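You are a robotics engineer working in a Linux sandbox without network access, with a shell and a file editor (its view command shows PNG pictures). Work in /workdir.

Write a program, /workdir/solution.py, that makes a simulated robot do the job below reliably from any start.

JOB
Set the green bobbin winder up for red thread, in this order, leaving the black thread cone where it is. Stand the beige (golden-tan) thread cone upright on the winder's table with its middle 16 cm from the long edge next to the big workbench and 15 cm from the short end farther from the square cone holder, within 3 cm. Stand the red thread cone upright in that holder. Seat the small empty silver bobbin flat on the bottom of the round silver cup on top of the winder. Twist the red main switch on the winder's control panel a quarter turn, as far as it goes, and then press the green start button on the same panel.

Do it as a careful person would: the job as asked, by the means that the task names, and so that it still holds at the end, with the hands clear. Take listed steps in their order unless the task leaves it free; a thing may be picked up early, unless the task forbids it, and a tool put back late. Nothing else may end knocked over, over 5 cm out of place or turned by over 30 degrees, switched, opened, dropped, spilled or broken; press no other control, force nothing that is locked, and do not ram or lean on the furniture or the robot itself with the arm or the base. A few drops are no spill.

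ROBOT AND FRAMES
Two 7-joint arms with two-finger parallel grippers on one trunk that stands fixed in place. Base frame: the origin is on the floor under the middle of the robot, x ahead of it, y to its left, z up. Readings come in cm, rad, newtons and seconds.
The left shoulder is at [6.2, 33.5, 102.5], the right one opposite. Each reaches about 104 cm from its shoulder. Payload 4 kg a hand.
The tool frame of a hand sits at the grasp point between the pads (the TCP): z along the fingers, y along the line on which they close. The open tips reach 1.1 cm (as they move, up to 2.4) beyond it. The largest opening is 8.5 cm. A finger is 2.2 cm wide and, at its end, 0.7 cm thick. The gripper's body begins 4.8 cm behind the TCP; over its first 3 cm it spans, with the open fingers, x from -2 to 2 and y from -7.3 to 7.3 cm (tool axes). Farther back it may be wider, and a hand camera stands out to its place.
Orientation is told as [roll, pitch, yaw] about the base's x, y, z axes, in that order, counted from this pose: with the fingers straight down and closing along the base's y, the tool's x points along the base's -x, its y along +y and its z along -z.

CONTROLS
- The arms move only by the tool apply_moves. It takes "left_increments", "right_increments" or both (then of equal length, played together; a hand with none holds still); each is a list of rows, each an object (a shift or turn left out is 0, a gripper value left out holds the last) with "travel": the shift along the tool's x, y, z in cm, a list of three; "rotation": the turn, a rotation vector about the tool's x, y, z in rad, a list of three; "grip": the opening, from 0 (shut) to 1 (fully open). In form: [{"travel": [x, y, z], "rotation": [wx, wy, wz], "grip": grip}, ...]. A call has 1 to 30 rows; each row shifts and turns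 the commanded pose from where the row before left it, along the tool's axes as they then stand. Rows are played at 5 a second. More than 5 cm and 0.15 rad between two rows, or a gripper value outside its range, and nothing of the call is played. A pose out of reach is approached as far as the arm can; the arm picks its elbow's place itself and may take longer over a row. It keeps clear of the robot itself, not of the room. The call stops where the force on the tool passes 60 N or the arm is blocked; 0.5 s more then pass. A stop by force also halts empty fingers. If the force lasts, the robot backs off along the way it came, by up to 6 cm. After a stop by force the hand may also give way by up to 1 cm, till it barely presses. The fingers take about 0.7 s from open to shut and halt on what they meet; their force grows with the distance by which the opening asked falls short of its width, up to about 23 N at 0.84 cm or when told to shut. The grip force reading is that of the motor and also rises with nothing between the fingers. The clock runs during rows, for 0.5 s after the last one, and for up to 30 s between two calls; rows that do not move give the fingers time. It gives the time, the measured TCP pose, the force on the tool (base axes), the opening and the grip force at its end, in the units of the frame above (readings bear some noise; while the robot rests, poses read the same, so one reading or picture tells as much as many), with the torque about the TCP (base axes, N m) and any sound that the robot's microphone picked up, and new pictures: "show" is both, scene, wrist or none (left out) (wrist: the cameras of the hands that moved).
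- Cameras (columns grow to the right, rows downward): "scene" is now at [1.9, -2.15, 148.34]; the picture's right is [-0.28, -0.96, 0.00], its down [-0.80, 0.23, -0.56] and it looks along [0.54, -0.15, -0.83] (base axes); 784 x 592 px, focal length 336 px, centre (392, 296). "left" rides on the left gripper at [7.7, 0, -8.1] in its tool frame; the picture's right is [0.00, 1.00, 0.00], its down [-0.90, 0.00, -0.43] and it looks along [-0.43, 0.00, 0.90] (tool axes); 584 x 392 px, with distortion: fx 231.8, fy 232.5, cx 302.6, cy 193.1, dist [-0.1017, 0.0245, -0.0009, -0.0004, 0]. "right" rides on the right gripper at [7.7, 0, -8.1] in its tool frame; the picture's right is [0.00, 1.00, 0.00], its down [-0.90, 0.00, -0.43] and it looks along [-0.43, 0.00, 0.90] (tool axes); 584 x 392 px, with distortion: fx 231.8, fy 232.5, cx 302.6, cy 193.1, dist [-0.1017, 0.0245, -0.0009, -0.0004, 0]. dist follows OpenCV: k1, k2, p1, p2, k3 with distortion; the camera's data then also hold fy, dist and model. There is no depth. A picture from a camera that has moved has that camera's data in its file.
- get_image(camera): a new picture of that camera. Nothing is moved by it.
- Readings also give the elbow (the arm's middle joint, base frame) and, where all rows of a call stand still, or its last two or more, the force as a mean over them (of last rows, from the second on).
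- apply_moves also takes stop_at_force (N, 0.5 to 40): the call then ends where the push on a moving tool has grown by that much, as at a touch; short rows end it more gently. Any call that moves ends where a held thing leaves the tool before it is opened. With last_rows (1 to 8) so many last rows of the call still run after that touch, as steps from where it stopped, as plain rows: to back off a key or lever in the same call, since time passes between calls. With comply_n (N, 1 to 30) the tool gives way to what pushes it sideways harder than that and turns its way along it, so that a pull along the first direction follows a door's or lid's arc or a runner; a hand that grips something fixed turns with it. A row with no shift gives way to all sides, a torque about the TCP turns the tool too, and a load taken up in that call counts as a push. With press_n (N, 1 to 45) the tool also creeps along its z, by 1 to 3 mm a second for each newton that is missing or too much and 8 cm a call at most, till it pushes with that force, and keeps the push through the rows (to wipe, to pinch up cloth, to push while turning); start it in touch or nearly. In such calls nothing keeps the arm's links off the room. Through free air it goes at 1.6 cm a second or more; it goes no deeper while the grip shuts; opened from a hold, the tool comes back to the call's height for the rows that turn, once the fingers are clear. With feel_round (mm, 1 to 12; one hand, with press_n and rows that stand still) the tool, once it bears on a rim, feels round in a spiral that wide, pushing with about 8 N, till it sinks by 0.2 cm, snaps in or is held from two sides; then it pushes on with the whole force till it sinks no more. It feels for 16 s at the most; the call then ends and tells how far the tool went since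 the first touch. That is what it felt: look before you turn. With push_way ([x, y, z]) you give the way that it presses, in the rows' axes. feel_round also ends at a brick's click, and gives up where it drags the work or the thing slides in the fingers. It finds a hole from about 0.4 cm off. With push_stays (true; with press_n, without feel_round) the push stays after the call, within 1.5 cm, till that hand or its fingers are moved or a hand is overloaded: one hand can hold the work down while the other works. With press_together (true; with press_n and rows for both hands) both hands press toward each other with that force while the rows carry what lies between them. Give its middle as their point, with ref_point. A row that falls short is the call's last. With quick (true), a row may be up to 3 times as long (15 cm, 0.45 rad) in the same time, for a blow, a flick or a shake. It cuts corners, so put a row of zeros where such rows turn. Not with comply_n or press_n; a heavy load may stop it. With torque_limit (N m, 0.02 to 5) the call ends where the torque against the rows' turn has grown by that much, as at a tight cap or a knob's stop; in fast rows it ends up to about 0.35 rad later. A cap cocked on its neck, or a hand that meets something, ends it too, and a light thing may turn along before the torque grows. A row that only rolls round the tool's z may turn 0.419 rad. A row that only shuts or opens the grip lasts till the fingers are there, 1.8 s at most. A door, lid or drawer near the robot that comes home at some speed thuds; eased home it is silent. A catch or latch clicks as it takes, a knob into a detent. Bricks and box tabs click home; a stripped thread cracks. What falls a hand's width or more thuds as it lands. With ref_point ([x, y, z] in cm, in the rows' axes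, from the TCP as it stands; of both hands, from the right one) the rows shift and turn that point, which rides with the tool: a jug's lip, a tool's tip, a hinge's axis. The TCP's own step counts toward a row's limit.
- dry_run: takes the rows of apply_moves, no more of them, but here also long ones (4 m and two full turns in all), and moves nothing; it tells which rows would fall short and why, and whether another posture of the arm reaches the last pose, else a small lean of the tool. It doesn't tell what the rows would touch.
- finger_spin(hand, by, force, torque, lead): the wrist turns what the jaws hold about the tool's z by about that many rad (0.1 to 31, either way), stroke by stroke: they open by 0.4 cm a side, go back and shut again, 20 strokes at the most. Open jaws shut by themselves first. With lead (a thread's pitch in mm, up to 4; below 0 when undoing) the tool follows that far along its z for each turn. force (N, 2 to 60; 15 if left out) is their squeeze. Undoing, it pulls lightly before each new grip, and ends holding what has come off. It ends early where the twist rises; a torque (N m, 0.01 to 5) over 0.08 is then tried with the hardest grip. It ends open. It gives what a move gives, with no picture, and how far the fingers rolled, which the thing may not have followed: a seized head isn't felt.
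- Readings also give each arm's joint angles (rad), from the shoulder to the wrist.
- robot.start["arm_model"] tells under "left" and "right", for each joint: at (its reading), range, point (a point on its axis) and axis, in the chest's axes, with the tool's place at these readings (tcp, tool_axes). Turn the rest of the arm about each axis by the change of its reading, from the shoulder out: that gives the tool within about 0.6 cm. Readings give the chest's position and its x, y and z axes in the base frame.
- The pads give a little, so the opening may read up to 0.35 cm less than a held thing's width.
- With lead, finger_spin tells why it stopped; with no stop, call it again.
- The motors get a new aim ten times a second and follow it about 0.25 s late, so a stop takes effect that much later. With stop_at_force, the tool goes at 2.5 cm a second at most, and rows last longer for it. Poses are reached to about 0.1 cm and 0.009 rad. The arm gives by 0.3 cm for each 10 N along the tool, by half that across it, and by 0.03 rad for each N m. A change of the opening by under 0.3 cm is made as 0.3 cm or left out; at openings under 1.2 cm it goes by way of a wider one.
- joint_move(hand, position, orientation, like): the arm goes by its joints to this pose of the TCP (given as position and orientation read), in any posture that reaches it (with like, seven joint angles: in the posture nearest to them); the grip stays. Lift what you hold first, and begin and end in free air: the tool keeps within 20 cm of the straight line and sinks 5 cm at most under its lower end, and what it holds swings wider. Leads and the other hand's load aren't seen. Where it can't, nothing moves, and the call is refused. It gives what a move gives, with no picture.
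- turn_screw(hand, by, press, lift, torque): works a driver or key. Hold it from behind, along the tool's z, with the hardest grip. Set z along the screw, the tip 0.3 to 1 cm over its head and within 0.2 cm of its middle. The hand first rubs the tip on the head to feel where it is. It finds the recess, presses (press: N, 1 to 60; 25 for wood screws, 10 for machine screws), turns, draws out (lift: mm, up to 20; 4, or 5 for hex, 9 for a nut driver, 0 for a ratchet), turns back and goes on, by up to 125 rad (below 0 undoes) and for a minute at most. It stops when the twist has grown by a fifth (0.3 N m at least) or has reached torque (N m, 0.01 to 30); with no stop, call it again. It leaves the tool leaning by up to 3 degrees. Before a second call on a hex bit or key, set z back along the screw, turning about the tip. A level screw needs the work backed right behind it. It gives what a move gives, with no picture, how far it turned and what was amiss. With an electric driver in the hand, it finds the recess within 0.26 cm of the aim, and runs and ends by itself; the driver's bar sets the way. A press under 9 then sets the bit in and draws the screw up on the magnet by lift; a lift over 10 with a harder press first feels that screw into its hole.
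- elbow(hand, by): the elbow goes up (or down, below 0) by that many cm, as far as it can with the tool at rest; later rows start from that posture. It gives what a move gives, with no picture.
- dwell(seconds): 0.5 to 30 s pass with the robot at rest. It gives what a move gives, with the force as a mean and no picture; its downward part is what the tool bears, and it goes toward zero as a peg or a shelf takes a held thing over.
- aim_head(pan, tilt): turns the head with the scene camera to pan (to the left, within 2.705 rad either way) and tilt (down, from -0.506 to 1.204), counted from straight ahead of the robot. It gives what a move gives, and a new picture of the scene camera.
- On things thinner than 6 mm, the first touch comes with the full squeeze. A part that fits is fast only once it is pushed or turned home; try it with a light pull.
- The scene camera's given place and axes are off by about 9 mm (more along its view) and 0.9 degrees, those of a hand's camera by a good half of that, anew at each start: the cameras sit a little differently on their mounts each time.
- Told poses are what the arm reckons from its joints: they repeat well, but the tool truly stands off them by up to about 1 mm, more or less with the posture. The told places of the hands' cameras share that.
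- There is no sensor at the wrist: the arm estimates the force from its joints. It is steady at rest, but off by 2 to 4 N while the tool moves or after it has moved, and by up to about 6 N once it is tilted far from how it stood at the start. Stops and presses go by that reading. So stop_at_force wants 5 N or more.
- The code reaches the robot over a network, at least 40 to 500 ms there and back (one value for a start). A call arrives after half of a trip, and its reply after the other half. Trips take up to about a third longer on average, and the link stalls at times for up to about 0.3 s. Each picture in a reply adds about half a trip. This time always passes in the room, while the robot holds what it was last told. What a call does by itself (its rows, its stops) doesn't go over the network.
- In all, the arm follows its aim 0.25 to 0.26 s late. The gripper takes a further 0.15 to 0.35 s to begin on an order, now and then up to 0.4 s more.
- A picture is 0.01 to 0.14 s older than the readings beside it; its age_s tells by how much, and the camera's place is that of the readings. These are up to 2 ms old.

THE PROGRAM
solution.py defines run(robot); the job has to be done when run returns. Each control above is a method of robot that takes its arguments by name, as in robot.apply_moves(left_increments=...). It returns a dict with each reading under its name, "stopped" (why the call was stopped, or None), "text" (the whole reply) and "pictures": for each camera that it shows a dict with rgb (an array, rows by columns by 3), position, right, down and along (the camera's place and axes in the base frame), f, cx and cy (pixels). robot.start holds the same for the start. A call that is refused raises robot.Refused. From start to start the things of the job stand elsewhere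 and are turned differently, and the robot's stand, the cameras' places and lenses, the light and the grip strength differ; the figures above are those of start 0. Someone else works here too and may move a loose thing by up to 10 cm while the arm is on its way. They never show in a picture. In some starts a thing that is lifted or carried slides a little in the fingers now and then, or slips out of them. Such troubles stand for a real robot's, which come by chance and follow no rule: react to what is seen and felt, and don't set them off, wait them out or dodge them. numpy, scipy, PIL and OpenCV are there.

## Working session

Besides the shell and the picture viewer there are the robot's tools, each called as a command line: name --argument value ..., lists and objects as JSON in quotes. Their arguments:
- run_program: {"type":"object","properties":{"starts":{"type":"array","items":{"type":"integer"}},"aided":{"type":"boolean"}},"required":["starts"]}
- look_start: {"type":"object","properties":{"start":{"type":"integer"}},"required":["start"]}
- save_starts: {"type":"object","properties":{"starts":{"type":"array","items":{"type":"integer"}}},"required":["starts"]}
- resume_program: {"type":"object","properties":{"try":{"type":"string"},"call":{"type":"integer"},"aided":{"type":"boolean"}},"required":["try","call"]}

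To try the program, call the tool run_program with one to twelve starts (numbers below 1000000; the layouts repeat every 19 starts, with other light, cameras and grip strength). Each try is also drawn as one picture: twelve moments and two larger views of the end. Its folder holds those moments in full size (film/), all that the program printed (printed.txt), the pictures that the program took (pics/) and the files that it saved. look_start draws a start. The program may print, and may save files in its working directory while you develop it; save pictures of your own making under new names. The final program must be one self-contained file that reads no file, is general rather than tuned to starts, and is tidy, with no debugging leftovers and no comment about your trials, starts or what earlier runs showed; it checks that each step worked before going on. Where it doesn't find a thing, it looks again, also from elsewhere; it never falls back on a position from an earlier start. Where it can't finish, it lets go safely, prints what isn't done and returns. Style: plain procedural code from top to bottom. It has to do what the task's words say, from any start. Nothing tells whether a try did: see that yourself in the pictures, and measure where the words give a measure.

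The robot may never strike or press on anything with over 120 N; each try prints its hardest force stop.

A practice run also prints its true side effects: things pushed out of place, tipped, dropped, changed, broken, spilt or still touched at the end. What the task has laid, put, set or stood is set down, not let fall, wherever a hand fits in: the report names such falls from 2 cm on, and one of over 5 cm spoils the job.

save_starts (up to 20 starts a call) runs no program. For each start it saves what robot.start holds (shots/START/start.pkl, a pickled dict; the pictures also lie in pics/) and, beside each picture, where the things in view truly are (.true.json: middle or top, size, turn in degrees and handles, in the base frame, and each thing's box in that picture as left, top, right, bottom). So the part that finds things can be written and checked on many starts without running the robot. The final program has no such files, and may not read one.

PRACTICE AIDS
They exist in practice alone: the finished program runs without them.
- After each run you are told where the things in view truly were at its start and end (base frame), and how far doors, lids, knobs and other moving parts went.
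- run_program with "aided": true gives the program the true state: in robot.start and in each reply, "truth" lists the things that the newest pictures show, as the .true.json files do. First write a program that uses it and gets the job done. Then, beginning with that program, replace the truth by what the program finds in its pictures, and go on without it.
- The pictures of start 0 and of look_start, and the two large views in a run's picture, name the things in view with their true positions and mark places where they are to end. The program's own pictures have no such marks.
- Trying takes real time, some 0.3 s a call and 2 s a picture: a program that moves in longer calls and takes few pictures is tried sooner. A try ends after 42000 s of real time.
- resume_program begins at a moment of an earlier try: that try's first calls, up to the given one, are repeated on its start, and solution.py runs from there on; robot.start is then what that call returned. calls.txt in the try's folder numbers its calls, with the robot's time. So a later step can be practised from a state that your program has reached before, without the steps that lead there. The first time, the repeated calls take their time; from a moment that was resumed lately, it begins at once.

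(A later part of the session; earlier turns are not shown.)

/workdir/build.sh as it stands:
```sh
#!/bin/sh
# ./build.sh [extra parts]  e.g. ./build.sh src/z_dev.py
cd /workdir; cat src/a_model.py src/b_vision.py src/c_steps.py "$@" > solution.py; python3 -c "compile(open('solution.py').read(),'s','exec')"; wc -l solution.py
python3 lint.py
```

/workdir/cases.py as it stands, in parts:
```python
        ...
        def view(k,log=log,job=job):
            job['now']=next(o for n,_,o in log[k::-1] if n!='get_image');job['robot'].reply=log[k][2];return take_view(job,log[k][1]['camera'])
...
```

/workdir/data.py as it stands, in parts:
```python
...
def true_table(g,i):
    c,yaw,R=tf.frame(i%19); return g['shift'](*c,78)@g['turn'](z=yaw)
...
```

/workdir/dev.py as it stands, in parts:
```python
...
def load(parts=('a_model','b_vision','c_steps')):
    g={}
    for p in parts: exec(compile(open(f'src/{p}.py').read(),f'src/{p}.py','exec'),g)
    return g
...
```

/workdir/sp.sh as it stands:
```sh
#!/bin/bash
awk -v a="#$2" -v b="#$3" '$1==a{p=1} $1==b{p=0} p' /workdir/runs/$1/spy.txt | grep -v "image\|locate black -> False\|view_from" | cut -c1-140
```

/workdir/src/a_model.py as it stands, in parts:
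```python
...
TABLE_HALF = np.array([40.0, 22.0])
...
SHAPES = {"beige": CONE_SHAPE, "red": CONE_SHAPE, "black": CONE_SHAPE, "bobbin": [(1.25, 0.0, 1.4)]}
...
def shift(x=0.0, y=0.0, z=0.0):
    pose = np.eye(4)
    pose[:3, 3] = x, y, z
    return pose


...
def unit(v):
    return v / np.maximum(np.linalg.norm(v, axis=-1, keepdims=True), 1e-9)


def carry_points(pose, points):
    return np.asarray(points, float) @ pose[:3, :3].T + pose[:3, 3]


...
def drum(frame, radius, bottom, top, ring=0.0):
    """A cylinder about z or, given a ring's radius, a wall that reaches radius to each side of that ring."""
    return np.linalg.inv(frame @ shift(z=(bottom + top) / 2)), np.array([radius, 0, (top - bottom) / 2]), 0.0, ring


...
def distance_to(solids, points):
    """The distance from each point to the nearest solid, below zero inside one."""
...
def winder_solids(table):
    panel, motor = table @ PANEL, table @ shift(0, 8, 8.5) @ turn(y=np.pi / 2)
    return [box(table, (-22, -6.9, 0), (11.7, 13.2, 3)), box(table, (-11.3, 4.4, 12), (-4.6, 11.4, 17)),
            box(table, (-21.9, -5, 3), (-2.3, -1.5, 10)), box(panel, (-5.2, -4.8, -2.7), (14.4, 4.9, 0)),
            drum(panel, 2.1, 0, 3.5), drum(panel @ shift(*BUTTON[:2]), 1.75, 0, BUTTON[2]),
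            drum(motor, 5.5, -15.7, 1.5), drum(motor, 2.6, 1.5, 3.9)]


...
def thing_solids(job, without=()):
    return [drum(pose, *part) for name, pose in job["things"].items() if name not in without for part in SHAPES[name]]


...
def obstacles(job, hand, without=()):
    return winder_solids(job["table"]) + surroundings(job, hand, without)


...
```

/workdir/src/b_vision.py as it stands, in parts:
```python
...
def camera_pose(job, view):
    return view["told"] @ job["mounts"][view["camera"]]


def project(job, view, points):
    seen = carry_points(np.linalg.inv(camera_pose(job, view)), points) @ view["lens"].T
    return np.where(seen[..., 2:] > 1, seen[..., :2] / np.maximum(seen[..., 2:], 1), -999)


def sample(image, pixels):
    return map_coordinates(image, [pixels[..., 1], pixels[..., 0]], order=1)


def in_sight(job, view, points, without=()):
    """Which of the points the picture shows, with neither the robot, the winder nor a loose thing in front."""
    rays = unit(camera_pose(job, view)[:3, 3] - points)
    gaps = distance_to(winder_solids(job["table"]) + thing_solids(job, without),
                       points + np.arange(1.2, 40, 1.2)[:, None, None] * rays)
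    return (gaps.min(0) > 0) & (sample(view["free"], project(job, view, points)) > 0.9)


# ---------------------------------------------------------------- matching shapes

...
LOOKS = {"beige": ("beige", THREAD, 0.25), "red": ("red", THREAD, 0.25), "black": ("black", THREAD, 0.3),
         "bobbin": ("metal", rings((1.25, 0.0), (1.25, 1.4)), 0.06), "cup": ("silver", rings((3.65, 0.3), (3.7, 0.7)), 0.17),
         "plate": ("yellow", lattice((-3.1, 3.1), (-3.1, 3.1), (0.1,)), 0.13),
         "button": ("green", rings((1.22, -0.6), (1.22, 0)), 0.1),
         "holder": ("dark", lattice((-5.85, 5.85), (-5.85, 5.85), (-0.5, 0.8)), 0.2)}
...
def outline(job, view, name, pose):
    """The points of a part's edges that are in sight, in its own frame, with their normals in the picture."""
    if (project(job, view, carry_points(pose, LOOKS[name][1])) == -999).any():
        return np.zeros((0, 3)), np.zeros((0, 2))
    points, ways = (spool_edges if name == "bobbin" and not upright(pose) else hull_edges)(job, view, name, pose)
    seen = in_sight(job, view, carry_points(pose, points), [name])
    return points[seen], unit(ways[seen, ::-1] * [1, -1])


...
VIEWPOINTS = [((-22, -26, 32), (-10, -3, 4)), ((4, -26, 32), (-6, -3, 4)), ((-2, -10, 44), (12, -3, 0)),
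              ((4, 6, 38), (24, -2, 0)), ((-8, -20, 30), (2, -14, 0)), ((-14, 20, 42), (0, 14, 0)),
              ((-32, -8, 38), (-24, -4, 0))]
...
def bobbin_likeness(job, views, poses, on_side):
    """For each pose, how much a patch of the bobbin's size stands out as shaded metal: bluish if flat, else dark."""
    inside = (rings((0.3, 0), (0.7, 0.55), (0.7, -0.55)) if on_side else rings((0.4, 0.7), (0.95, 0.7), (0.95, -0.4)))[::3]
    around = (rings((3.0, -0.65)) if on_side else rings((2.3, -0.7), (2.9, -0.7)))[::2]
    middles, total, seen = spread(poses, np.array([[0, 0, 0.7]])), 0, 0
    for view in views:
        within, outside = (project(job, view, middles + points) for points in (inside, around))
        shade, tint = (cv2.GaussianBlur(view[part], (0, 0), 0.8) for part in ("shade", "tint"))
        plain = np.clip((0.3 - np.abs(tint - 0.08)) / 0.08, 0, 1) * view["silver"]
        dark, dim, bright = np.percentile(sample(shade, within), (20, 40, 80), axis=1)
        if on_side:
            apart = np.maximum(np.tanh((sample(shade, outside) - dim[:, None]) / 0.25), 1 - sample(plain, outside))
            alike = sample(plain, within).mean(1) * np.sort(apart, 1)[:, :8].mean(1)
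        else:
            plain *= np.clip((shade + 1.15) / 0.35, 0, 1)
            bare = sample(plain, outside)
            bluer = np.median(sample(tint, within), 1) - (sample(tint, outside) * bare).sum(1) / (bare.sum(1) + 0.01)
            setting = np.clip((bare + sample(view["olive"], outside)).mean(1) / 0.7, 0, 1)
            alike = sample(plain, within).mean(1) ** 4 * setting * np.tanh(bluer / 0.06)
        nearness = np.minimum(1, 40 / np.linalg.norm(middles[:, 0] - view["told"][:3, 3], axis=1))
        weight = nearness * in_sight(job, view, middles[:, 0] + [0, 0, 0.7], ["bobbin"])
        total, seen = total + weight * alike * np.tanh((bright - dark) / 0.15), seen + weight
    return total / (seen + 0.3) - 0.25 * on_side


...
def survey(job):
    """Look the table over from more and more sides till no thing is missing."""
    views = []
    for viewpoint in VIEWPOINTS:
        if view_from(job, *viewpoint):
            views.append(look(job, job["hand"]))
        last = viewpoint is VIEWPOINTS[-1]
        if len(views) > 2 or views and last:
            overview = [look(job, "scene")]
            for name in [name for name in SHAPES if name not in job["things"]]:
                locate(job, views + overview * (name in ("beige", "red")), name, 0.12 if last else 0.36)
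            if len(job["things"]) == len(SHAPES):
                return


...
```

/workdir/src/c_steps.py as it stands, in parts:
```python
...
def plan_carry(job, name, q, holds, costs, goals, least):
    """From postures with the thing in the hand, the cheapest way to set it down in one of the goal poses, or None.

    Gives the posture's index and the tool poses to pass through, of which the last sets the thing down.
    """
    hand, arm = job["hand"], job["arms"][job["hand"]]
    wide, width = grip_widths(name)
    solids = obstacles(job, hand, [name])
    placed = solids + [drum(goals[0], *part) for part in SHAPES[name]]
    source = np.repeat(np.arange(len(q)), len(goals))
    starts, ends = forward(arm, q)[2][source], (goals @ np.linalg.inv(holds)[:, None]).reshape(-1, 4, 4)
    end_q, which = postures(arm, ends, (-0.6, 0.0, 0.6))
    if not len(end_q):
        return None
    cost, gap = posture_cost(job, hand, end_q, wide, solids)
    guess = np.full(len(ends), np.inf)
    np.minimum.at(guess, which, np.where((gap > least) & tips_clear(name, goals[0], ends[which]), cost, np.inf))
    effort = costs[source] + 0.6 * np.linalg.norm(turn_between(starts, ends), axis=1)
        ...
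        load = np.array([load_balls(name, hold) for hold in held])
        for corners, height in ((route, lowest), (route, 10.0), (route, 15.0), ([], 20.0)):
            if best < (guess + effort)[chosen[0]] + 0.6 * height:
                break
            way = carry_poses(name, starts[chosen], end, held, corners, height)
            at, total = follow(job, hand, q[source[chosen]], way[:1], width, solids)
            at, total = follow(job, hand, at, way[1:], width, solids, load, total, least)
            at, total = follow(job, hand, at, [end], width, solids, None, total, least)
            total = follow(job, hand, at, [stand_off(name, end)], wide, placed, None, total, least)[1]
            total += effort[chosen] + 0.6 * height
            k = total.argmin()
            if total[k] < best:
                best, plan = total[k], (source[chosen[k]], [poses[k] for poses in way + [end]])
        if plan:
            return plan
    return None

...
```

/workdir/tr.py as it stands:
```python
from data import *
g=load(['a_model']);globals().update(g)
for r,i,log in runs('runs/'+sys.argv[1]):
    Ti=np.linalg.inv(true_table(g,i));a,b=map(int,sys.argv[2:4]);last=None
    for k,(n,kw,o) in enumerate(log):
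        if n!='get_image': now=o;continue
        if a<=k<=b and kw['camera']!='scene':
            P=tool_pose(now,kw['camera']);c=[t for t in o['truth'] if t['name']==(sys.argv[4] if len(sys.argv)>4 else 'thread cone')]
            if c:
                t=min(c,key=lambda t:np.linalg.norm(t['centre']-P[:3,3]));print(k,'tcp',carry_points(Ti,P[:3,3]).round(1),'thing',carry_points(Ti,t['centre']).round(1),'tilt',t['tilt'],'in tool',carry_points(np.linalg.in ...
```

```bash
cd /workdir && cat tf.py dev.py; python3 - <<'E'
from data import *
import json
g=load(['a_model']);globals().update(g)
for i in range(19):
    Ti=np.linalg.inv(true_table(g,i));seen={}
    for f in glob.glob(f'shots/{i}/pics/*.true.json'):
        d=json.load(open(f)); d=d if isinstance(d,list) else d.get('things',d)
        for t in d:
            if t['name'] in('bobbin','thread cone'):
                c=carry_points(Ti,t.get('centre',t.get('middle')));seen[(t['name'][:3],round(c[0]))]=c[:2].round(1)
    print(i,[(k[0],*v) for k,v in seen.items() if k[1]>-29 and k[1]<32])
E
```

```text
import json,pickle,numpy as np
def things(i):
    th={}
    for c in ['scene','left','right']:
        for t in json.load(open(f'shots/{i}/pics/000_{c}.true.json'))['things']:
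            p=t.get('centre',t.get('top'))
            th[(t['name'],tuple(p))]=t
    return th
def frame(i):
    th=things(i)
    g=lambda n:[np.array(p) for (m,p) in th if m==n]
    cup=g('bobbin winder cup')[0]; beige=[p for p in g('thread cone') if p[2]>84.6][0]
    d=cup-beige; yaw=np.arctan2(d[1],d[0])-np.arctan2(-8.9,35.05)
    R=np.array([[np.cos(yaw),-np.sin(yaw)],[np.sin(yaw),np.cos(yaw)]])
    c=(cup[:2]+beige[:2])/2-R@np.array([-12.525,1.55])
    return c,yaw,R
if __name__=='__main__':
  for i in range(19):
    c,yaw,R=frame(i); th=things(i)
    s=f'{i:2d} c={c.round(1)} yaw={np.degrees(yaw):.1f} robot={(R.T@-c).round(0)} '
    for (n,p),t in sorted(th.items()):
        if n in('bagged pair','nail box','bobbin winder turning cup','bobbin winder drive wheel','bobbin winder cone holder'): continue
        s+=f' {n.split()[-1][:4]}{(R.T@(np.array(p[:2])-c)).round(1)}'
    print(s)
import pickle,numpy as np,tf,sys,time
def load(parts=('a_model','b_vision','c_steps')):
    g={}
    for p in parts: exec(compile(open(f'src/{p}.py').read(),f'src/{p}.py','exec'),g)
    return g
def true_job(g,i):
    s=pickle.load(open(f'shots/{i}/start.pkl','rb'));c,yaw,R=tf.frame(i%19)
    T=g['shift'](*c,78)@g['turn'](z=yaw)
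    job=dict(now=dict(s),arms={h:g['read_arm'](s,h) for h in('left','right')},table=T,things={},hand='right',aim={h:g['tool_pose'](s,h) for h in('left','right')})
    job['things']['black']=T@g['shift'](33,-11.9)
    for (n,p),t in tf.things(i%19).items():
        if n=='bobbin': job['things']['bobbin']=g['shift'](p[0],p[1],78)
        if n=='thread cone':
            if p[2]>84.6: job['things']['beige']=g['shift'](p[0],p[1],78.5)
            elif np.linalg.norm(job['things']['black'][:2,3]-p[:2])>2: job['things']['red']=g['shift'](p[0],p[1],78)
    return job
0 [('thr', np.float64(19.0), np.float64(-9.9)), ('bob', np.float64(-15.8), np.float64(-17.3))]
1 [('thr', np.float64(20.2), np.float64(-8.1)), ('bob', np.float64(15.2), np.float64(7.4))]
2 [('thr', np.float64(17.5), np.float64(-18.5)), ('bob', np.float64(12.3), np.float64(-9.4))]
3 [('thr', np.float64(23.8), np.float64(-14.0)), ('bob', np.float64(-4.7), np.float64(-12.6))]
4 [('thr', np.float64(20.9), np.float64(-18.4)), ('bob', np.float64(-9.2), np.float64(-14.9))]
5 [('thr', np.float64(8.6), np.float64(-19.2)), ('bob', np.float64(-13.8), np.float64(-17.6))]
6 [('thr', np.float64(23.1), np.float64(-8.0)), ('bob', np.float64(9.7), np.float64(-8.3))]
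7 [('thr', np.float64(22.7), np.float64(-10.2)), ('bob', np.float64(17.9), np.float64(2.1))]
8 [('thr', np.float64(15.2), np.float64(-11.9)), ('bob', np.float64(-9.9), np.float64(-13.9))]
9 [('thr', np.float64(22.2), np.float64(-4.0)), ('bob', np.float64(9.4), np.float64(-15.0))]
10 [('thr', np.float64(16.3), np.float64(-16.1)), ('bob', np.float64(8.6), np.float64(-8.2))]
11 [('thr', np.float64(18.9), np.float64(-8.9)), ('bob', np.float64(-6.4), np.float64(-12.2))]
12 [('thr', np.float64(18.9), np.float64(-7.2)), ('bob', np.float64(-7.4), np.float64(-19.0))]
13 [('thr', np.float64(17.0), np.float64(-16.0)), ('bob', np.float64(7.1), np.float64(-10.2))]
14 [('thr', np.float64(17.4), np.float64(-17.7)), ('bob', np.float64(14.1), np.float64(5.4))]
15 [('thr', np.float64(9.9), np.float64(-17.4)), ('bob', np.float64(-2.7), np.float64(-14.8))]
16 [('thr', np.float64(22.0), np.float64(-10.9)), ('bob', np.float64(-5.0), np.float64(-19.2))]
17 [('thr', np.float64(23.2), np.float64(-3.5)), ('bob', np.float64(-5.7), np.float64(-13.0))]
18 [('thr', np.float64(21.6), np.float64(-7.2)), ('bob', np.float64(-14.8), np.float64(-12.5))]
```

```bash
cd /workdir && ./sp.sh 013_start35 52 108; OMP_NUM_THREADS=1 python3 tr.py 013_start35 80 110
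```

```text
   confirm red -> True fit 0.99 seen 1.0 at [ 22.  -11.    6.4] up1 err 0.06
#54 apply r1 t107.3 [80.81, -18.65, 97.22] F[1.2, -0.4, -2.4] w8.51 g0.0  
#55 apply r3 t108.5 [82.25, -20.33, 91.47] F[0.6, -0.5, -2.2] w8.51 g0.2  
   confirm red -> True fit 1.00 seen 1.0 at [ 21.9 -11.    6.4] up1 err 0.08
#57 apply r15 t112.8 [83.57, -21.81, 85.94] F[0.6, -0.4, -2.2] w8.51 g0.0  
#58 apply r2 t114.9 [83.57, -21.79, 86.02] F[0.5, -0.4, -2.2] w5.85 g25.0  
#59 apply r3 t116.3 [83.51, -21.78, 88.98] F[1.9, -0.5, -3.7] w5.85 g25.1  
#60 apply r3 t118.1 [83.54, -21.78, 92.93] F[0.0, -1.1, -4.3] w5.85 g24.2  
#63 apply r19 t122.1 [68.31, -23.34, 93.05] F[2.2, -1.1, -3.9] w3.63 g1.7 stopped in row 8 (right hand): the held thing left the tool; the c
   carry red -> None
#64 apply r2 t124.3 [68.3, -23.37, 93.04] F[1.9, -1.4, -3.3] w8.51 g0.0  
#65 apply r7 t126.3 [65.49, -20.16, 104.25] F[1.5, -0.8, -3.5] w8.51 g0.1  
   confirm red -> False fit 0.18 seen 1.0
   move_thing red -> False
#68 joint r t130.9 [76.13, -28.72, 103.62] F[0.7, 0.5, -2.8] w8.51 g0.1  
#69 joint r t133.6 [75.79, -35.88, 100.12] F[-0.3, -0.6, -0.4] w8.51 g0.0  
#70 joint r t136.3 [65.02, -39.31, 95.84] F[-0.5, 0.2, 1.3] w8.51 g0.0  
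#71 joint r t138.9 [49.09, -36.74, 97.83] F[-1.3, 2.1, 1.0] w8.51 g0.0  
#72 joint r t140.7 [40.52, -31.34, 99.37] F[-3.4, 0.2, 3.2] w8.51 g0.0  
#74 joint r t143.9 [46.56, -31.63, 96.28] F[-3.5, 1.2, 4.5] w8.51 g0.1  
#75 joint r t146.2 [58.34, -34.04, 99.33] F[-4.0, 1.6, 5.2] w8.51 g0.1  
#77 joint r t150.4 [59.62, -24.63, 100.03] F[-2.2, 1.0, 2.0] w8.51 g0.0  
#78 joint r t153.6 [58.7, -19.96, 110.9] F[-1.3, 1.2, 0.8] w8.51 g0.0  
   locate red -> True at [ 12.3 -12.4   6.4] up1 err 0.07
#81 joint r t161.4 [70.43, -23.47, 97.92] F[-0.6, 1.2, 0.4] w8.51 g0.1  
   confirm red -> True fit 0.99 seen 1.0 at [ 12.3 -12.4   6.4] up1 err 0.04
#85 apply r1 t165.2 [70.4, -23.44, 97.95] F[-0.5, 1.5, 0.4] w8.51 g0.1  
#86 apply r3 t166.5 [72.2, -23.11, 91.68] F[-0.4, -1.2, 1.4] w8.51 g0.1  
   confirm red -> True fit 1.00 seen 1.0 at [ 12.4 -12.4   6.4] up1 err 0.06
#88 apply r15 t171.0 [73.81, -22.78, 85.91] F[-1.3, 1.2, 1.3] w8.51 g0.0  
#89 apply r2 t173.3 [73.81, -22.77, 85.93] F[-1.6, 0.8, 0.9] w5.81 g24.4  
#90 apply r3 t174.7 [73.87, -22.89, 89.06] F[-1.8, 0.4, -0.1] w5.29 g13.0  
#91 apply r4 t176.6 [73.88, -22.79, 95.86] F[-1.7, 0.7, -1.6] w5.29 g24.4  
#94 apply r14 t182.3 [46.2, -25.73, 95.88] F[-1.5, 0.9, 0.6] w5.29 g24.1  
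#97 apply r3 t185.9 [40.3, -25.42, 95.92] F[-2.5, 1.5, -0.4] w5.22 g22.3  
#100 apply r6 t190.5 [31.59, -18.82, 95.86] F[-1.2, -0.2, 1.4] w5.22 g21.9  
#103 apply r9 t195.4 [32.64, -1.8, 95.84] F[-2.3, 0.8, 2.4] w5.22 g22.2  
   carry red -> ..
#106 apply r30 t204.2 [32.55, -1.83, 89.7] F[-2.5, 1.0, 3.8] w5.22 g22.7 stopped in row 28 (right hand): the force on the tool changed by as
#107 apply r2 t205.8 [32.65, -1.83, 89.68] F[-2.8, 1.8, 3.5] w8.51 g0.1  
82 tcp [  8.9 -13.2  19.9] thing [ 12.3 -12.4   6.4] tilt 0 in tool [-4.9  0.1 13. ]
84 tcp [  8.9 -13.2  19.9] thing [ 12.3 -12.4   6.4] tilt 0 in tool [-4.9  0.1 13. ]
87 tcp [ 10.7 -12.8  13.7] thing [ 12.3 -12.4   6.4] tilt 0 in tool [-2.8  0.   6.9]
92 tcp [ 12.3 -12.4  17.9] thing [ 13.3 -12.2  13.2] tilt 0 in tool [-1.9  0.1  4.3]
95 tcp [-15.1 -17.   17.9] thing [-14.5 -16.2  13.2] tilt 0 in tool [-1.9  0.   4.4]
98 tcp [-21.  -17.   17.9] thing [-20.7 -16.1  13.1] tilt 1 in tool [-2.  -0.1  4.5]
101 tcp [-30.1 -11.   17.9] thing [-30.  -10.   13.1] tilt 1 in tool [-1.9 -0.   4.4]
104 tcp [-30.1   6.1  17.8] thing [-30.4   7.1  13.1] tilt 1 in tool [-1.9 -0.   4.5]
109 tcp [-29.2   2.8  23.9] thing [-30.4   7.    6.9] tilt 0 in tool [-6.2 -0.1 16.4]
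```

```bash
cd /workdir && python3 - <<'E'
import re
p='src/b_vision.py';s=open(p).read()
old=s[s.index('def in_sight('):s.index('# ---------------------------------------------------------------- matching shapes')]
new='''def in_sight(job, view, points, name):
    """Which points of the named part the picture shows, with no arm, winder or other loose thing in front.

    A cone's white tube looks much like the bobbin, so the line of sight to that has to keep well off the cones.
    """
    lines = points + np.arange(1.2, 40, 1.2)[:, None, None] * unit(camera_pose(job, view)[:3, 3] - points)
    gaps = np.minimum(distance_to(winder_solids(job["table"]), lines),
                      distance_to(thing_solids(job, [name]), lines) - (1.0 if name == "bobbin" else 0.0))
    return (gaps.min(0) > 0) & (sample(view["free"], project(job, view, points)) > 0.9)


'''
s=s.replace(old,new)
s=s.replace('in_sight(job, view, carry_points(pose, points), [name])','in_sight(job, view, carry_points(pose, points), name)')
s=s.replace('middles[:, 0] + [0, 0, 0.7], ["bobbin"])','middles[:, 0] + [0, 0, 0.7], "bobbin")')
s=s.replace('((4, 6, 38), (24, -2, 0))','((14, -4, 34), (19, 2, 0))')
s=s.replace('if len(views) > 2 or views and last:','if len(views) > 3 or views and last:').replace('0.12 if last else 0.36','0.12 if last else 0.42')
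open(p,'w').write(s)
p='src/c_steps.py';s=open(p).read()
old='''    placed = solids + [drum(goals[0], *part) for part in SHAPES[name]]
'''
new='''    placed = [drum(goals[0], *part) for part in SHAPES[name]]
    if any(distance_to(placed, carry_points(pose, LOOKS[other][1])).min() < least
           for other, pose in job["things"].items() if other != name):
        return None
'''
assert old in s
s=s.replace(old,new).replace('wide, placed, None, total, least)','wide, solids + placed, None, total, least)')
open(p,'w').write(s)
E
grep -n "in_sight" src/*.py
cat > src/y_moved.py <<'E'

# practice: as if someone had moved a thing after it was seen (the belief is shifted instead)
_pick_up, _plan_pick, _shifted = pick_up, plan_pick, set()
def _corrupt(job, name):
    rng = np.random.default_rng(int(abs(job["table"][0, 3]) * 1000) + len(_shifted))
    for _ in range(200):
        a, r = rng.uniform(0, 6.28), rng.uniform(3, 10)
        P = shift(r * np.cos(a), r * np.sin(a)) @ job["things"][name]
        P[2, 3] = 78
        u = (np.linalg.inv(job["table"]) @ P)[:3, 3]
        if (np.abs(u[:2]) < TABLE_HALF - 3).all() and distance_to(obstacles(job, job["hand"], [name]), P[:3, 3] + [0, 0, 1]) > SHAPES[name][0][0] + 0.3:
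            job["things"][name] = P; print('belief of', name, 'moved by', round(r, 1), 'to', u.round(1)); return
def plan_pick(job, name, goals):
    if name not in _shifted:
        _shifted.add(name); _corrupt(job, name)
    return _plan_pick(job, name, goals)
E
./build.sh src/y_moved.py src/z_dev.py
```

```text
src/b_vision.py:66:def in_sight(job, view, points, name):
src/b_vision.py:143:    seen = in_sight(job, view, carry_points(pose, points), name)
src/b_vision.py:379:        weight = nearness * in_sight(job, view, middles[:, 0] + [0, 0, 0.7], "bobbin")
1467 solution.py
unused []
```

run_program --starts '[39,45,71,47,43]' --aided true

```text
start 39: the program ran to its end; ended at 305 s after 194 calls; force stops 0; side effects: thread cone was let fall 5 cm into its place; picture: runs/014_start39/film.png
truly, at the start (base frame, cm): thread cone middle [32.6, -29.8, 84.9], turned 1.0 degrees; thread cone middle [83.0, -43.1, 84.4], turned -56.0 degrees; bobbin winder cone holder top [32.6, -29.8, 78.5], turned 1.0 degrees; bobbin middle [77.8, -27.6, 78.7], turned -53.0 degrees; bobbin winder cup top [67.7, -38.1, 81.6], turned 1.0 degrees; bobbin winder main switch middle [46.1, -44.0, 87.4], turned to -0.0 degrees (shut 0.0, open 90.0); bobbin winder start button middle [55.5, -42.9, 87.5], slid to -0.0 (shut 0.0, open 0.4); bagged pair middle [61.0, 20.0, 93.4], turned -19.0 degrees; bobbin winder drive wheel middle [64.8, -27.2, 86.5], turned to -0.0 degrees (shut 0.0, open 360.0); bagged pair middle [55.6, 30.7, 104.5], turned 71.0 degrees; bobbin winder turning cup middle [67.7, -38.1, 81.5], turned to 0.0 degrees (shut 0.0, open 360.0); lining scraps middle [41.5, 34.4, 92.5], turned 86.0 degrees
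truly, at the end (base frame, cm): thread cone middle [89.0, -29.0, 84.4], turned -58.0 degrees; winder table top [62.7, -35.2, 78.0], turned -179.0 degrees; thread cone middle [32.8, -29.8, 84.9], turned -15.0 degrees; bobbin winder cone holder top [32.6, -29.8, 78.5], turned 1.0 degrees; bobbin middle [67.9, -38.1, 82.3], turned -41.0 degrees; bobbin winder cup top [67.7, -38.1, 81.6], turned 14.0 degrees; bobbin winder main switch middle [46.2, -44.0, 87.4], turned to 90.0 degrees (shut 0.0, open 90.0); bobbin winder start button middle [55.5, -42.9, 87.5], slid to -0.0 (shut 0.0, open 0.4); bobbin winder turning cup middle [67.7, -38.1, 81.5], turned to 3613.1 degrees (shut 0.0, open 360.0); bobbin winder drive wheel middle [64.8, -27.2, 86.5], turned to 7861.7 degrees (shut 0.0, open 360.0); thread cone middle [95.9, -46.6, 84.4], turned 91.0 degrees
truly, parts that move: bobbin winder main switch turns from 0 (shut) to 90 (open) degrees: -0 at the start, -0 to 90 on the way, 90 at the end; bobbin winder start button slides from 0 (shut) to 4 (open) mm: -0 at the start, -0 to 4 on the way, -0 at the end; bobbin winder drive wheel turns from 0 (shut) to 360 (open) degrees: -0 at the start, -0 to 7861.7 on the way, 7861.7 at the end; bobbin winder turning cup turns from 0 (shut) to 360 (open) degrees: 0 at the start, -0.1 to 3613.1 on the way, 3613.1 at the end
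belief of red moved by 4.6 to [ 16.8 -11.2   0. ]
#59 move_thing red -> False
#91 move_thing red -> False
belief of bobbin moved by 8.5 to [14.5 16.3  0. ]
#120 confirm bobbin -> False fit 0.08 seen 1.0
#120 move_thing bobbin -> False
All done
cpu 89

start 45: the program ran to its end; ended at 375 s after 199 calls; force stops 0; side effects: none; picture: runs/014_start45/film.png
truly, at the start (base frame, cm): thread cone middle [86.7, -16.5, 84.9], turned -131.0 degrees; winder table top [62.5, -35.2, 78.0], turned 49.0 degrees; thread cone middle [39.7, -45.5, 84.4], turned 75.0 degrees; bobbin winder cone holder top [86.7, -16.5, 78.5], turned -131.0 degrees; bobbin middle [52.2, -50.0, 78.7], turned -47.0 degrees; bobbin winder cup top [56.9, -37.0, 81.6], turned -131.0 degrees; bobbin winder main switch middle [67.1, -17.0, 87.4], turned to -0.0 degrees (shut 0.0, open 90.0); bobbin winder start button middle [61.6, -24.7, 87.5], slid to -0.0 (shut 0.0, open 0.4); nail box middle [82.5, 52.4, 92.7], turned -21.0 degrees; thread cone middle [31.7, -52.1, 84.4], turned -41.0 degrees; bobbin winder turning cup middle [56.9, -37.0, 81.5], turned to 0.0 degrees (shut 0.0, open 360.0); bobbin winder drive wheel middle [67.0, -42.1, 86.5], turned to -0.0 degrees (shut 0.0, open 360.0)
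truly, at the end (base frame, cm): thread cone middle [49.9, -59.3, 84.4], turned -176.0 degrees; winder table top [62.5, -35.2, 78.0], turned 49.0 degrees; thread cone middle [86.7, -16.6, 84.9], turned 119.0 degrees; bobbin middle [56.8, -37.0, 82.3], turned 162.0 degrees; bobbin winder cup top [56.9, -37.0, 81.6], turned 32.0 degrees; bobbin winder main switch middle [67.1, -17.1, 87.4], turned to 90.0 degrees (shut 0.0, open 90.0); bobbin winder start button middle [61.6, -24.7, 87.5], slid to -0.0 (shut 0.0, open 0.4); nail box middle [82.5, 52.4, 92.7], turned -21.0 degrees; bobbin winder turning cup middle [56.9, -37.0, 81.5], turned to 3762.9 degrees (shut 0.0, open 360.0); bobbin winder drive wheel middle [67.0, -42.1, 86.5], turned to 8225.6 degrees (shut 0.0, open 360.0); thread cone middle [31.7, -52.1, 84.4], turned -41.0 degrees
truly, parts that move: bobbin winder main switch turns from 0 (shut) to 90 (open) degrees: -0 at the start, -0 to 90 on the way, 90 at the end; bobbin winder start button slides from 0 (shut) to 4 (open) mm: -0 at the start, -0 to 4 on the way, -0 at the end; bobbin winder turning cup turns from 0 (shut) to 360 (open) degrees: 0 at the start, -2.2 to 3762.9 on the way, 3762.9 at the end; bobbin winder drive wheel turns from 0 (shut) to 360 (open) degrees: -0 at the start, -0 to 8225.6 on the way, 8225.6 at the end
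belief of beige moved by 9.7 to [-30.4  -3.9   0. ]
#19 confirm beige -> False fit 0.13 seen 1.0
#19 move_thing beige -> False
belief of red moved by 8.5 to [ 21.3 -18.6   0. ]
#69 confirm red -> False fit 0.11 seen 1.0
#69 move_thing red -> False
belief of bobbin moved by 8.3 to [13.7  9.5  0. ]
#119 confirm bobbin -> False fit 0.13 seen 1.0
#119 move_thing bobbin -> False
All done
cpu 124

start 71: the program ran to its end; ended at 386 s after 213 calls; force stops 0; side effects: none; picture: runs/014_start71/film.png
truly, at the start (base frame, cm): thread cone middle [33.8, -26.8, 84.9], turned 5.0 degrees; thread cone middle [83.0, -46.5, 84.4], turned -83.0 degrees; bobbin winder cup top [69.4, -32.8, 81.6], turned 5.0 degrees; bobbin winder main switch middle [48.2, -40.1, 87.4], turned to -0.0 degrees (shut 0.0, open 90.0); bobbin winder start button middle [57.5, -38.4, 87.5], slid to -0.0 (shut 0.0, open 0.4); bagged pair middle [59.0, 24.8, 93.4], turned -16.0 degrees; bobbin winder drive wheel middle [65.7, -22.1, 86.5], turned to -0.0 degrees (shut 0.0, open 360.0); bagged pair middle [52.9, 35.1, 104.5], turned 74.0 degrees; bobbin winder turning cup middle [69.4, -32.8, 81.5], turned to 0.0 degrees (shut 0.0, open 360.0); lining scraps middle [38.6, 38.0, 92.5], turned 89.0 degrees
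truly, at the end (base frame, cm): thread cone middle [89.9, -22.2, 84.4], turned -41.0 degrees; thread cone middle [33.9, -26.9, 84.9], turned -47.0 degrees; bobbin middle [69.5, -32.9, 82.3], turned -58.0 degrees; bobbin winder cup top [69.4, -32.8, 81.6], turned -107.0 degrees; bobbin winder main switch middle [48.2, -40.1, 87.4], turned to 90.0 degrees (shut 0.0, open 90.0); bobbin winder start button middle [57.5, -38.4, 87.5], slid to -0.0 (shut 0.0, open 0.4); bagged pair middle [40.8, 67.6, 93.9], turned -166.0 degrees; bobbin winder turning cup middle [69.4, -32.8, 81.5], turned to 3848.4 degrees (shut 0.0, open 360.0); bobbin winder drive wheel middle [65.7, -22.1, 86.5], turned to 8551.0 degrees (shut 0.0, open 360.0); court shoe middle [41.6, 52.2, 94.1], turned 9.0 degrees; lining scraps middle [38.6, 38.0, 92.5], turned 89.0 degrees; thread cone middle [98.0, -39.4, 84.4], turned 95.0 degrees; bagged pair middle [52.9, 35.1, 104.5], turned 74.0 degrees
truly, parts that move: bobbin winder main switch turns from 0 (shut) to 90 (open) degrees: -0 at the start, -0 to 90 on the way, 90 at the end; bobbin winder start button slides from 0 (shut) to 4 (open) mm: -0 at the start, -0 to 3.5 on the way, -0 at the end; bobbin winder drive wheel turns from 0 (shut) to 360 (open) degrees: -0 at the start, -0 to 8551 on the way, 8551 at the end; bobbin winder turning cup turns from 0 (shut) to 360 (open) degrees: 0 at the start, 0 to 3848.4 on the way, 3848.4 at the end
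#45 stopped in row 13 (right hand): the held thing left the tool; the comm 
#45 carry beige -> None
#48 move_thing beige -> False
belief of red moved by 4.4 to [ 17.3 -13.2   0. ]
#74 confirm red -> False fit 0.10 seen 1.0
#74 move_thing red -> False
#101 stopped in row 6 (right hand): the held thing left the tool; the comma 
#101 carry red -> None
#104 move_thing red -> False
belief of bobbin moved by 7.0 to [21.  5.  0.]
#141 confirm bobbin -> False fit 0.26 seen 0.4
#141 move_thing bobbin -> False
All done
cpu 114

start 47: the program ran to its end; ended at 487 s after 220 calls; force stops 0; side effects: none; picture: runs/014_start47/film.png
truly, at the start (base frame, cm): thread cone middle [41.9, -6.8, 84.9], turned 0.0 degrees; winder table top [71.9, -13.0, 78.0], turned 180.0 degrees; thread cone middle [94.1, -17.2, 84.4], turned 163.0 degrees; bobbin winder cone holder top [41.9, -6.8, 78.5], turned 0.0 degrees; bobbin middle [81.2, -28.1, 78.7], turned -166.0 degrees; bobbin winder cup top [76.9, -16.0, 81.6], turned 0.0 degrees; bobbin winder main switch middle [55.1, -21.3, 87.4], turned to -0.0 degrees (shut 0.0, open 90.0); bobbin winder start button middle [64.6, -20.5, 87.5], slid to -0.0 (shut 0.0, open 0.4); bobbin winder drive wheel middle [74.2, -5.0, 86.5], turned to -0.0 degrees (shut 0.0, open 360.0)
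truly, at the end (base frame, cm): thread cone middle [97.3, -6.0, 84.4], turned 44.0 degrees; winder table top [71.9, -13.0, 78.0], turned 180.0 degrees; thread cone middle [42.0, -6.8, 84.9], turned 118.0 degrees; bobbin middle [76.9, -16.1, 82.3], turned 77.0 degrees; bobbin winder cup top [76.9, -16.0, 81.6], turned -137.0 degrees; bobbin winder main switch middle [55.2, -21.3, 87.4], turned to 90.0 degrees (shut 0.0, open 90.0); bobbin winder start button middle [64.6, -20.5, 87.5], slid to -0.0 (shut 0.0, open 0.4); bobbin winder turning cup middle [76.9, -16.0, 81.5], turned to 3823.7 degrees (shut 0.0, open 360.0); lining scraps middle [52.5, 57.2, 92.5], turned 84.0 degrees; bobbin winder drive wheel middle [74.2, -5.0, 86.5], turned to 8407.9 degrees (shut 0.0, open 360.0); bagged pair middle [66.5, 53.1, 104.5], turned 69.0 degrees; bagged pair middle [71.7, 42.3, 93.4], turned -21.0 degrees; thread cone middle [104.8, -25.2, 84.4], turned 90.0 degrees
truly, parts that move: bobbin winder main switch turns from 0 (shut) to 90 (open) degrees: -0 at the start, -0 to 90 on the way, 90 at the end; bobbin winder start button slides from 0 (shut) to 4 (open) mm: -0 at the start, -0 to 4 on the way, -0 at the end; bobbin winder drive wheel turns from 0 (shut) to 360 (open) degrees: -0 at the start, -0 to 8407.9 on the way, 8407.9 at the end; bobbin winder turning cup turns from 0 (shut) to 360 (open) degrees: 0 at the start, -3.8 to 3823.7 on the way, 3823.7 at the end
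belief of beige moved by 9.8 to [-28.5  -3.8   0. ]
#26 confirm beige -> False fit 0.00 seen 1.0
#26 move_thing beige -> False
belief of red moved by 4.4 to [20.3 -7.9  0. ]
#86 confirm red -> False fit 0.15 seen 1.0
#86 move_thing red -> False
belief of bobbin moved by 4.4 to [  7.5 -18.8   0. ]
#141 confirm bobbin -> False fit 0.15 seen 1.0
#141 move_thing bobbin -> False
All done
cpu 110

start 43: the program ran to its end; ended at 520 s after 256 calls; force stops 0; side effects: none; picture: runs/014_start43/film.png
truly, at the start (base frame, cm): thread cone middle [33.1, -3.6, 84.9], turned 3.0 degrees; winder table top [63.4, -8.0, 78.0], turned -177.0 degrees; thread cone middle [73.0, -26.9, 84.4], turned 96.0 degrees; bobbin middle [50.5, -26.4, 78.7], turned -51.0 degrees; bobbin winder cup top [68.6, -10.8, 81.6], turned 3.0 degrees; bobbin winder main switch middle [47.2, -17.4, 87.4], turned to -0.0 degrees (shut 0.0, open 90.0); bobbin winder start button middle [56.5, -16.0, 87.5], slid to -0.0 (shut 0.0, open 0.4); bobbin winder drive wheel middle [65.2, 0.1, 86.5], turned to -0.0 degrees (shut 0.0, open 360.0); bobbin winder turning cup middle [68.6, -10.8, 81.5], turned to 0.0 degrees (shut 0.0, open 360.0); bagged pair middle [60.0, 47.1, 93.4], turned -17.0 degrees
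truly, at the end (base frame, cm): thread cone middle [88.2, -0.9, 84.4], turned -60.0 degrees; winder table top [63.4, -8.0, 78.0], turned -177.0 degrees; thread cone middle [33.3, -3.6, 84.9], turned 106.0 degrees; bobbin middle [68.7, -10.8, 82.3], turned -55.0 degrees; bobbin winder cup top [68.6, -10.8, 81.6], turned -1.0 degrees; bobbin winder main switch middle [47.2, -17.4, 87.4], turned to 90.0 degrees (shut 0.0, open 90.0); bobbin winder start button middle [56.5, -16.0, 87.5], slid to -0.0 (shut 0.0, open 0.4); bobbin winder turning cup middle [68.6, -10.8, 81.5], turned to 3596.4 degrees (shut 0.0, open 360.0); bobbin winder drive wheel middle [65.2, 0.1, 86.5], turned to 7823.6 degrees (shut 0.0, open 360.0); lining scraps middle [40.0, 60.9, 92.5], turned 88.0 degrees; bagged pair middle [54.2, 57.6, 104.5], turned 73.0 degrees; thread cone middle [97.0, -18.3, 84.4], turned 93.0 degrees
truly, parts that move: bobbin winder main switch turns from 0 (shut) to 90 (open) degrees: -0 at the start, -0 to 90 on the way, 90 at the end; bobbin winder start button slides from 0 (shut) to 4 (open) mm: -0 at the start, -0 to 3.9 on the way, -0 at the end; bobbin winder drive wheel turns from 0 (shut) to 360 (open) degrees: -0 at the start, -0 to 7823.6 on the way, 7823.6 at the end; bobbin winder turning cup turns from 0 (shut) to 360 (open) degrees: 0 at the start, 0 to 3596.4 on the way, 3596.4 at the end
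#29 carry beige -> None
#32 move_thing beige -> False
belief of red moved by 6.1 to [ 14.6 -18.7   0. ]
#70 confirm red -> False fit 0.09 seen 1.0
#70 move_thing red -> False
#93 carry red -> None
#97 move_thing red -> None
#119 make_way red -> True
#142 stopped in row 7 (right hand): the held thing left the tool; the comma 
#142 carry red -> None
#146 confirm red -> False fit 0.09 seen 1.0
#146 move_thing red -> False
belief of bobbin moved by 3.1 to [-16.2 -15.4   0. ]
#187 move_thing bobbin -> False
All done
cpu 188
```

```bash
cd /workdir && ./sp.sh 014_start39 44 58; echo ...; ./sp.sh 014_start39 66 116; OMP_NUM_THREADS=1 python3 tr.py 014_start39 30 116
```

```text
#45 apply r7 t80.4 [74.84, -35.99, 92.98] F[0.8, -0.9, 1.6] w5.88 g37.5  
#48 apply r8 t83.9 [88.93, -28.97, 92.92] F[1.8, 1.0, -2.8] w5.88 g38.1  
   carry beige -> ..
#51 apply r30 t91.8 [88.96, -29.0, 86.03] F[1.8, 1.8, 2.8] w5.88 g37.7  
#52 apply r3 t93.1 [88.97, -29.01, 86.03] F[1.4, 1.8, 0.7] w5.88 g37.5 stopped in row 3 (right hand): the force on the tool changed by as mu
#53 apply r2 t94.5 [88.96, -29.03, 86.01] F[1.8, 1.6, 0.2] w8.53 g0.1  
#54 apply r6 t96.4 [84.57, -31.61, 96.4] F[-0.9, 2.3, -1.2] w8.53 g0.0  
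   confirm beige -> True fit 0.98 seen 1.0 at [26.3  5.8  6.4] up1 err 0.12
   move_thing beige -> True
   still_placed beige -> True
#56 joint r t100.5 [76.07, -49.99, 95.73] F[1.3, -1.6, 0.2] w8.53 g0.0  
...
   confirm red -> True fit 0.88 seen 1.0 at [20.2 -8.1  6.4] up1 err 0.21
#67 apply r15 t113.3 [83.19, -43.02, 85.97] F[-1.2, 0.8, 0.0] w8.53 g0.0  
#68 apply r2 t115.3 [83.21, -43.07, 86.0] F[0.0, 0.1, 0.4] w5.68 g37.4  
#69 apply r3 t116.6 [83.22, -43.01, 89.05] F[2.0, 1.2, -1.4] w5.68 g37.6  
#70 apply r3 t118.4 [83.14, -42.98, 92.98] F[0.8, 0.0, -2.1] w5.68 g37.1  
#73 apply r3 t121.1 [78.03, -46.05, 93.05] F[0.0, 1.6, -1.8] w5.68 g36.9  
#76 apply r14 t126.0 [51.15, -52.48, 93.12] F[2.0, -0.9, -1.7] w5.68 g37.6  
#79 apply r5 t129.1 [42.11, -52.59, 93.12] F[2.8, -0.3, -1.2] w5.68 g37.5  
#82 apply r6 t132.6 [33.03, -46.67, 93.1] F[1.2, -1.0, -2.6] w5.68 g38.2  
#85 apply r9 t136.8 [32.78, -29.68, 93.04] F[0.4, 0.7, -3.2] w5.68 g37.4  
   carry red -> ..
#88 apply r30 t140.1 [32.79, -29.62, 92.14] F[5.4, -1.0, -2.2] w5.68 g37.3 stopped in row 5 (right hand): the force on the tool changed by a
#89 apply r2 t141.4 [32.79, -29.62, 92.14] F[5.2, 0.4, -1.2] w8.53 g0.0  
#90 apply r6 t143.2 [32.84, -35.37, 101.06] F[1.6, 0.2, -2.2] w8.53 g0.1  
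   confirm red -> True fit 0.89 seen 1.0 at [-29.6   6.1   6.9] up1 err 0.20
   move_thing red -> False
#92 joint r t146.4 [33.19, -34.64, 96.91] F[1.1, 1.9, 0.1] w8.53 g0.0  
   confirm red -> True fit 0.94 seen 1.0 at [-29.6   6.    6.9] up1 err 0.18
#96 apply r1 t149.4 [33.23, -34.76, 96.91] F[1.3, 0.9, 0.7] w8.53 g0.0  
#97 apply r3 t150.5 [33.22, -32.35, 91.72] F[1.9, 0.1, -1.5] w8.53 g0.0  
   confirm red -> True fit 0.97 seen 1.0 at [-29.6   6.    6.9] up1 err 0.18
#99 apply r15 t154.8 [33.17, -29.9, 86.57] F[2.9, 0.1, 0.2] w8.53 g0.0  
#100 apply r2 t157.0 [33.14, -29.91, 86.59] F[1.9, 0.4, 2.5] w5.73 g37.7  
#101 apply r3 t158.2 [33.19, -29.86, 89.55] F[3.2, -0.1, -3.5] w5.73 g37.8  
#102 apply r2 t159.6 [33.16, -29.94, 93.01] F[0.7, -0.6, -4.6] w5.73 g37.6  
#105 apply r1 t161.9 [32.76, -29.82, 93.04] F[2.4, -0.6, -3.1] w5.73 g37.3  
   carry red -> ..
#108 apply r30 t169.8 [32.77, -29.81, 86.61] F[3.4, -0.4, 1.0] w5.73 g37.2 stopped in row 28 (right hand): the force on the tool changed by 
#109 apply r2 t171.2 [32.77, -29.81, 86.61] F[3.2, 0.2, 0.9] w8.53 g0.0  
#110 apply r6 t173.1 [32.82, -34.7, 96.95] F[1.7, 2.1, -1.0] w8.53 g0.1  
   confirm red -> True fit 0.92 seen 1.0 at [-29.8   6.2   6.9] up1 err 0.21
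   move_thing red -> True
   still_placed beige -> True
   still_placed red -> True
#112 apply r2 t176.9 [32.83, -34.69, 96.93] F[1.7, 2.1, -0.9] w3.77 g0.1  
#113 joint r t179.4 [49.01, -47.17, 100.05] F[0.8, 0.9, 0.4] w3.77 g0.0  
#114 joint r t181.6 [63.18, -51.56, 111.74] F[1.6, -0.4, 0.8] w3.77 g0.0  
#115 joint r t184.1 [72.4, -38.55, 102.49] F[1.9, -0.5, -0.9] w3.77 g0.1  
31 tcp [-30.2   6.   15. ] thing [-30.2   6.1  13.4] tilt 0 in tool [-1.3 -0.   1. ]
34 tcp [-30.  -10.7  15. ] thing [-30.  -10.7  13.4] tilt 0 in tool [-1.3  0.1  0.9]
37 tcp [-21.  -16.7  15. ] thing [-21.  -16.8  13.3] tilt 0 in tool [-1.4  0.   0.9]
40 tcp [-14.9 -16.7  15. ] thing [-14.9 -16.7  13.3] tilt 0 in tool [-1.3  0.   1. ]
43 tcp [  9.1 -12.9  14.9] thing [  9.1 -12.8  13.3] tilt 0 in tool [-1.3 -0.1  1. ]
46 tcp [12.1 -0.9 15. ] thing [12.1 -0.8 13.3] tilt 0 in tool [-1.4 -0.1  1. ]
49 tcp [26.3  5.9 14.9] thing [26.3  6.  13.3] tilt 0 in tool [-1.3 -0.1  0.9]
55 tcp [21.9  3.3 18.4] thing [26.4  5.9  6.4] tilt 0 in tool [-6.9  0.  11.1]
57 tcp [ 13.1 -14.9  17.7] thing [20.2 -8.1  6.4] tilt 0 in tool [-5.7  0.2 13.8]
59 tcp [ 13.1 -14.9  17.7] thing [20.2 -8.1  6.4] tilt 0 in tool [-5.7  0.2 13.8]
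61 tcp [ 16.3 -12.1  16.9] thing [20.2 -8.1  6.4] tilt 0 in tool [-8.2 -0.1  8.6]
63 tcp [ 16.3 -12.1  16.9] thing [20.2 -8.1  6.4] tilt 0 in tool [-8.2 -0.1  8.6]
66 tcp [ 18.3 -10.2  12.9] thing [20.2 -8.1  6.4] tilt 0 in tool [-5.2 -0.1  4.7]
71 tcp [20.3 -8.  15. ] thing [20.2 -8.1 13.4] tilt 0 in tool [-1.6 -0.   0.3]
74 tcp [ 15.2 -11.   15. ] thing [ 15.1 -11.2  13.4] tilt 0 in tool [-1.6  0.1  0.4]
77 tcp [-11.8 -17.   15.1] thing [-11.9 -17.1  13.5] tilt 0 in tool [-1.6 -0.   0.4]
80 tcp [-20.9 -17.   15.1] thing [-20.9 -17.2  13.5] tilt 0 in tool [-1.6  0.1  0.3]
83 tcp [-29.9 -10.9  15.1] thing [-29.9 -11.   13.5] tilt 0 in tool [-1.6 -0.   0.4]
86 tcp [-29.8   6.1  15. ] thing [-29.8   6.   13.4] tilt 0 in tool [-1.6  0.   0.4]
91 tcp [-29.9   0.4  23.1] thing [-29.6   5.9   6.9] tilt 0 in tool [-13.4   0.2  10.5]
93 tcp [-29.5   1.1  18.9] thing [-29.6   5.9   6.9] tilt 0 in tool [-7.1 -0.1 10.8]
95 tcp [-29.5   1.1  18.9] thing [-29.6   5.9   6.9] tilt 0 in tool [-7.1 -0.1 10.8]
98 tcp [-29.4   3.4  13.7] thing [-29.6   5.9   6.9] tilt 0 in tool [-4.2 -0.2  5.9]
103 tcp [-29.4   5.8  15. ] thing [-29.4   5.9  13.3] tilt 0 in tool [-1.4  0.   1. ]
106 tcp [-29.8   6.   15. ] thing [-29.8   6.   13.3] tilt 0 in tool [-1.4  0.   1. ]
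111 tcp [-29.9   1.1  19. ] thing [-29.8   6.    6.9] tilt 0 in tool [-7.   0.1 10.9]
```

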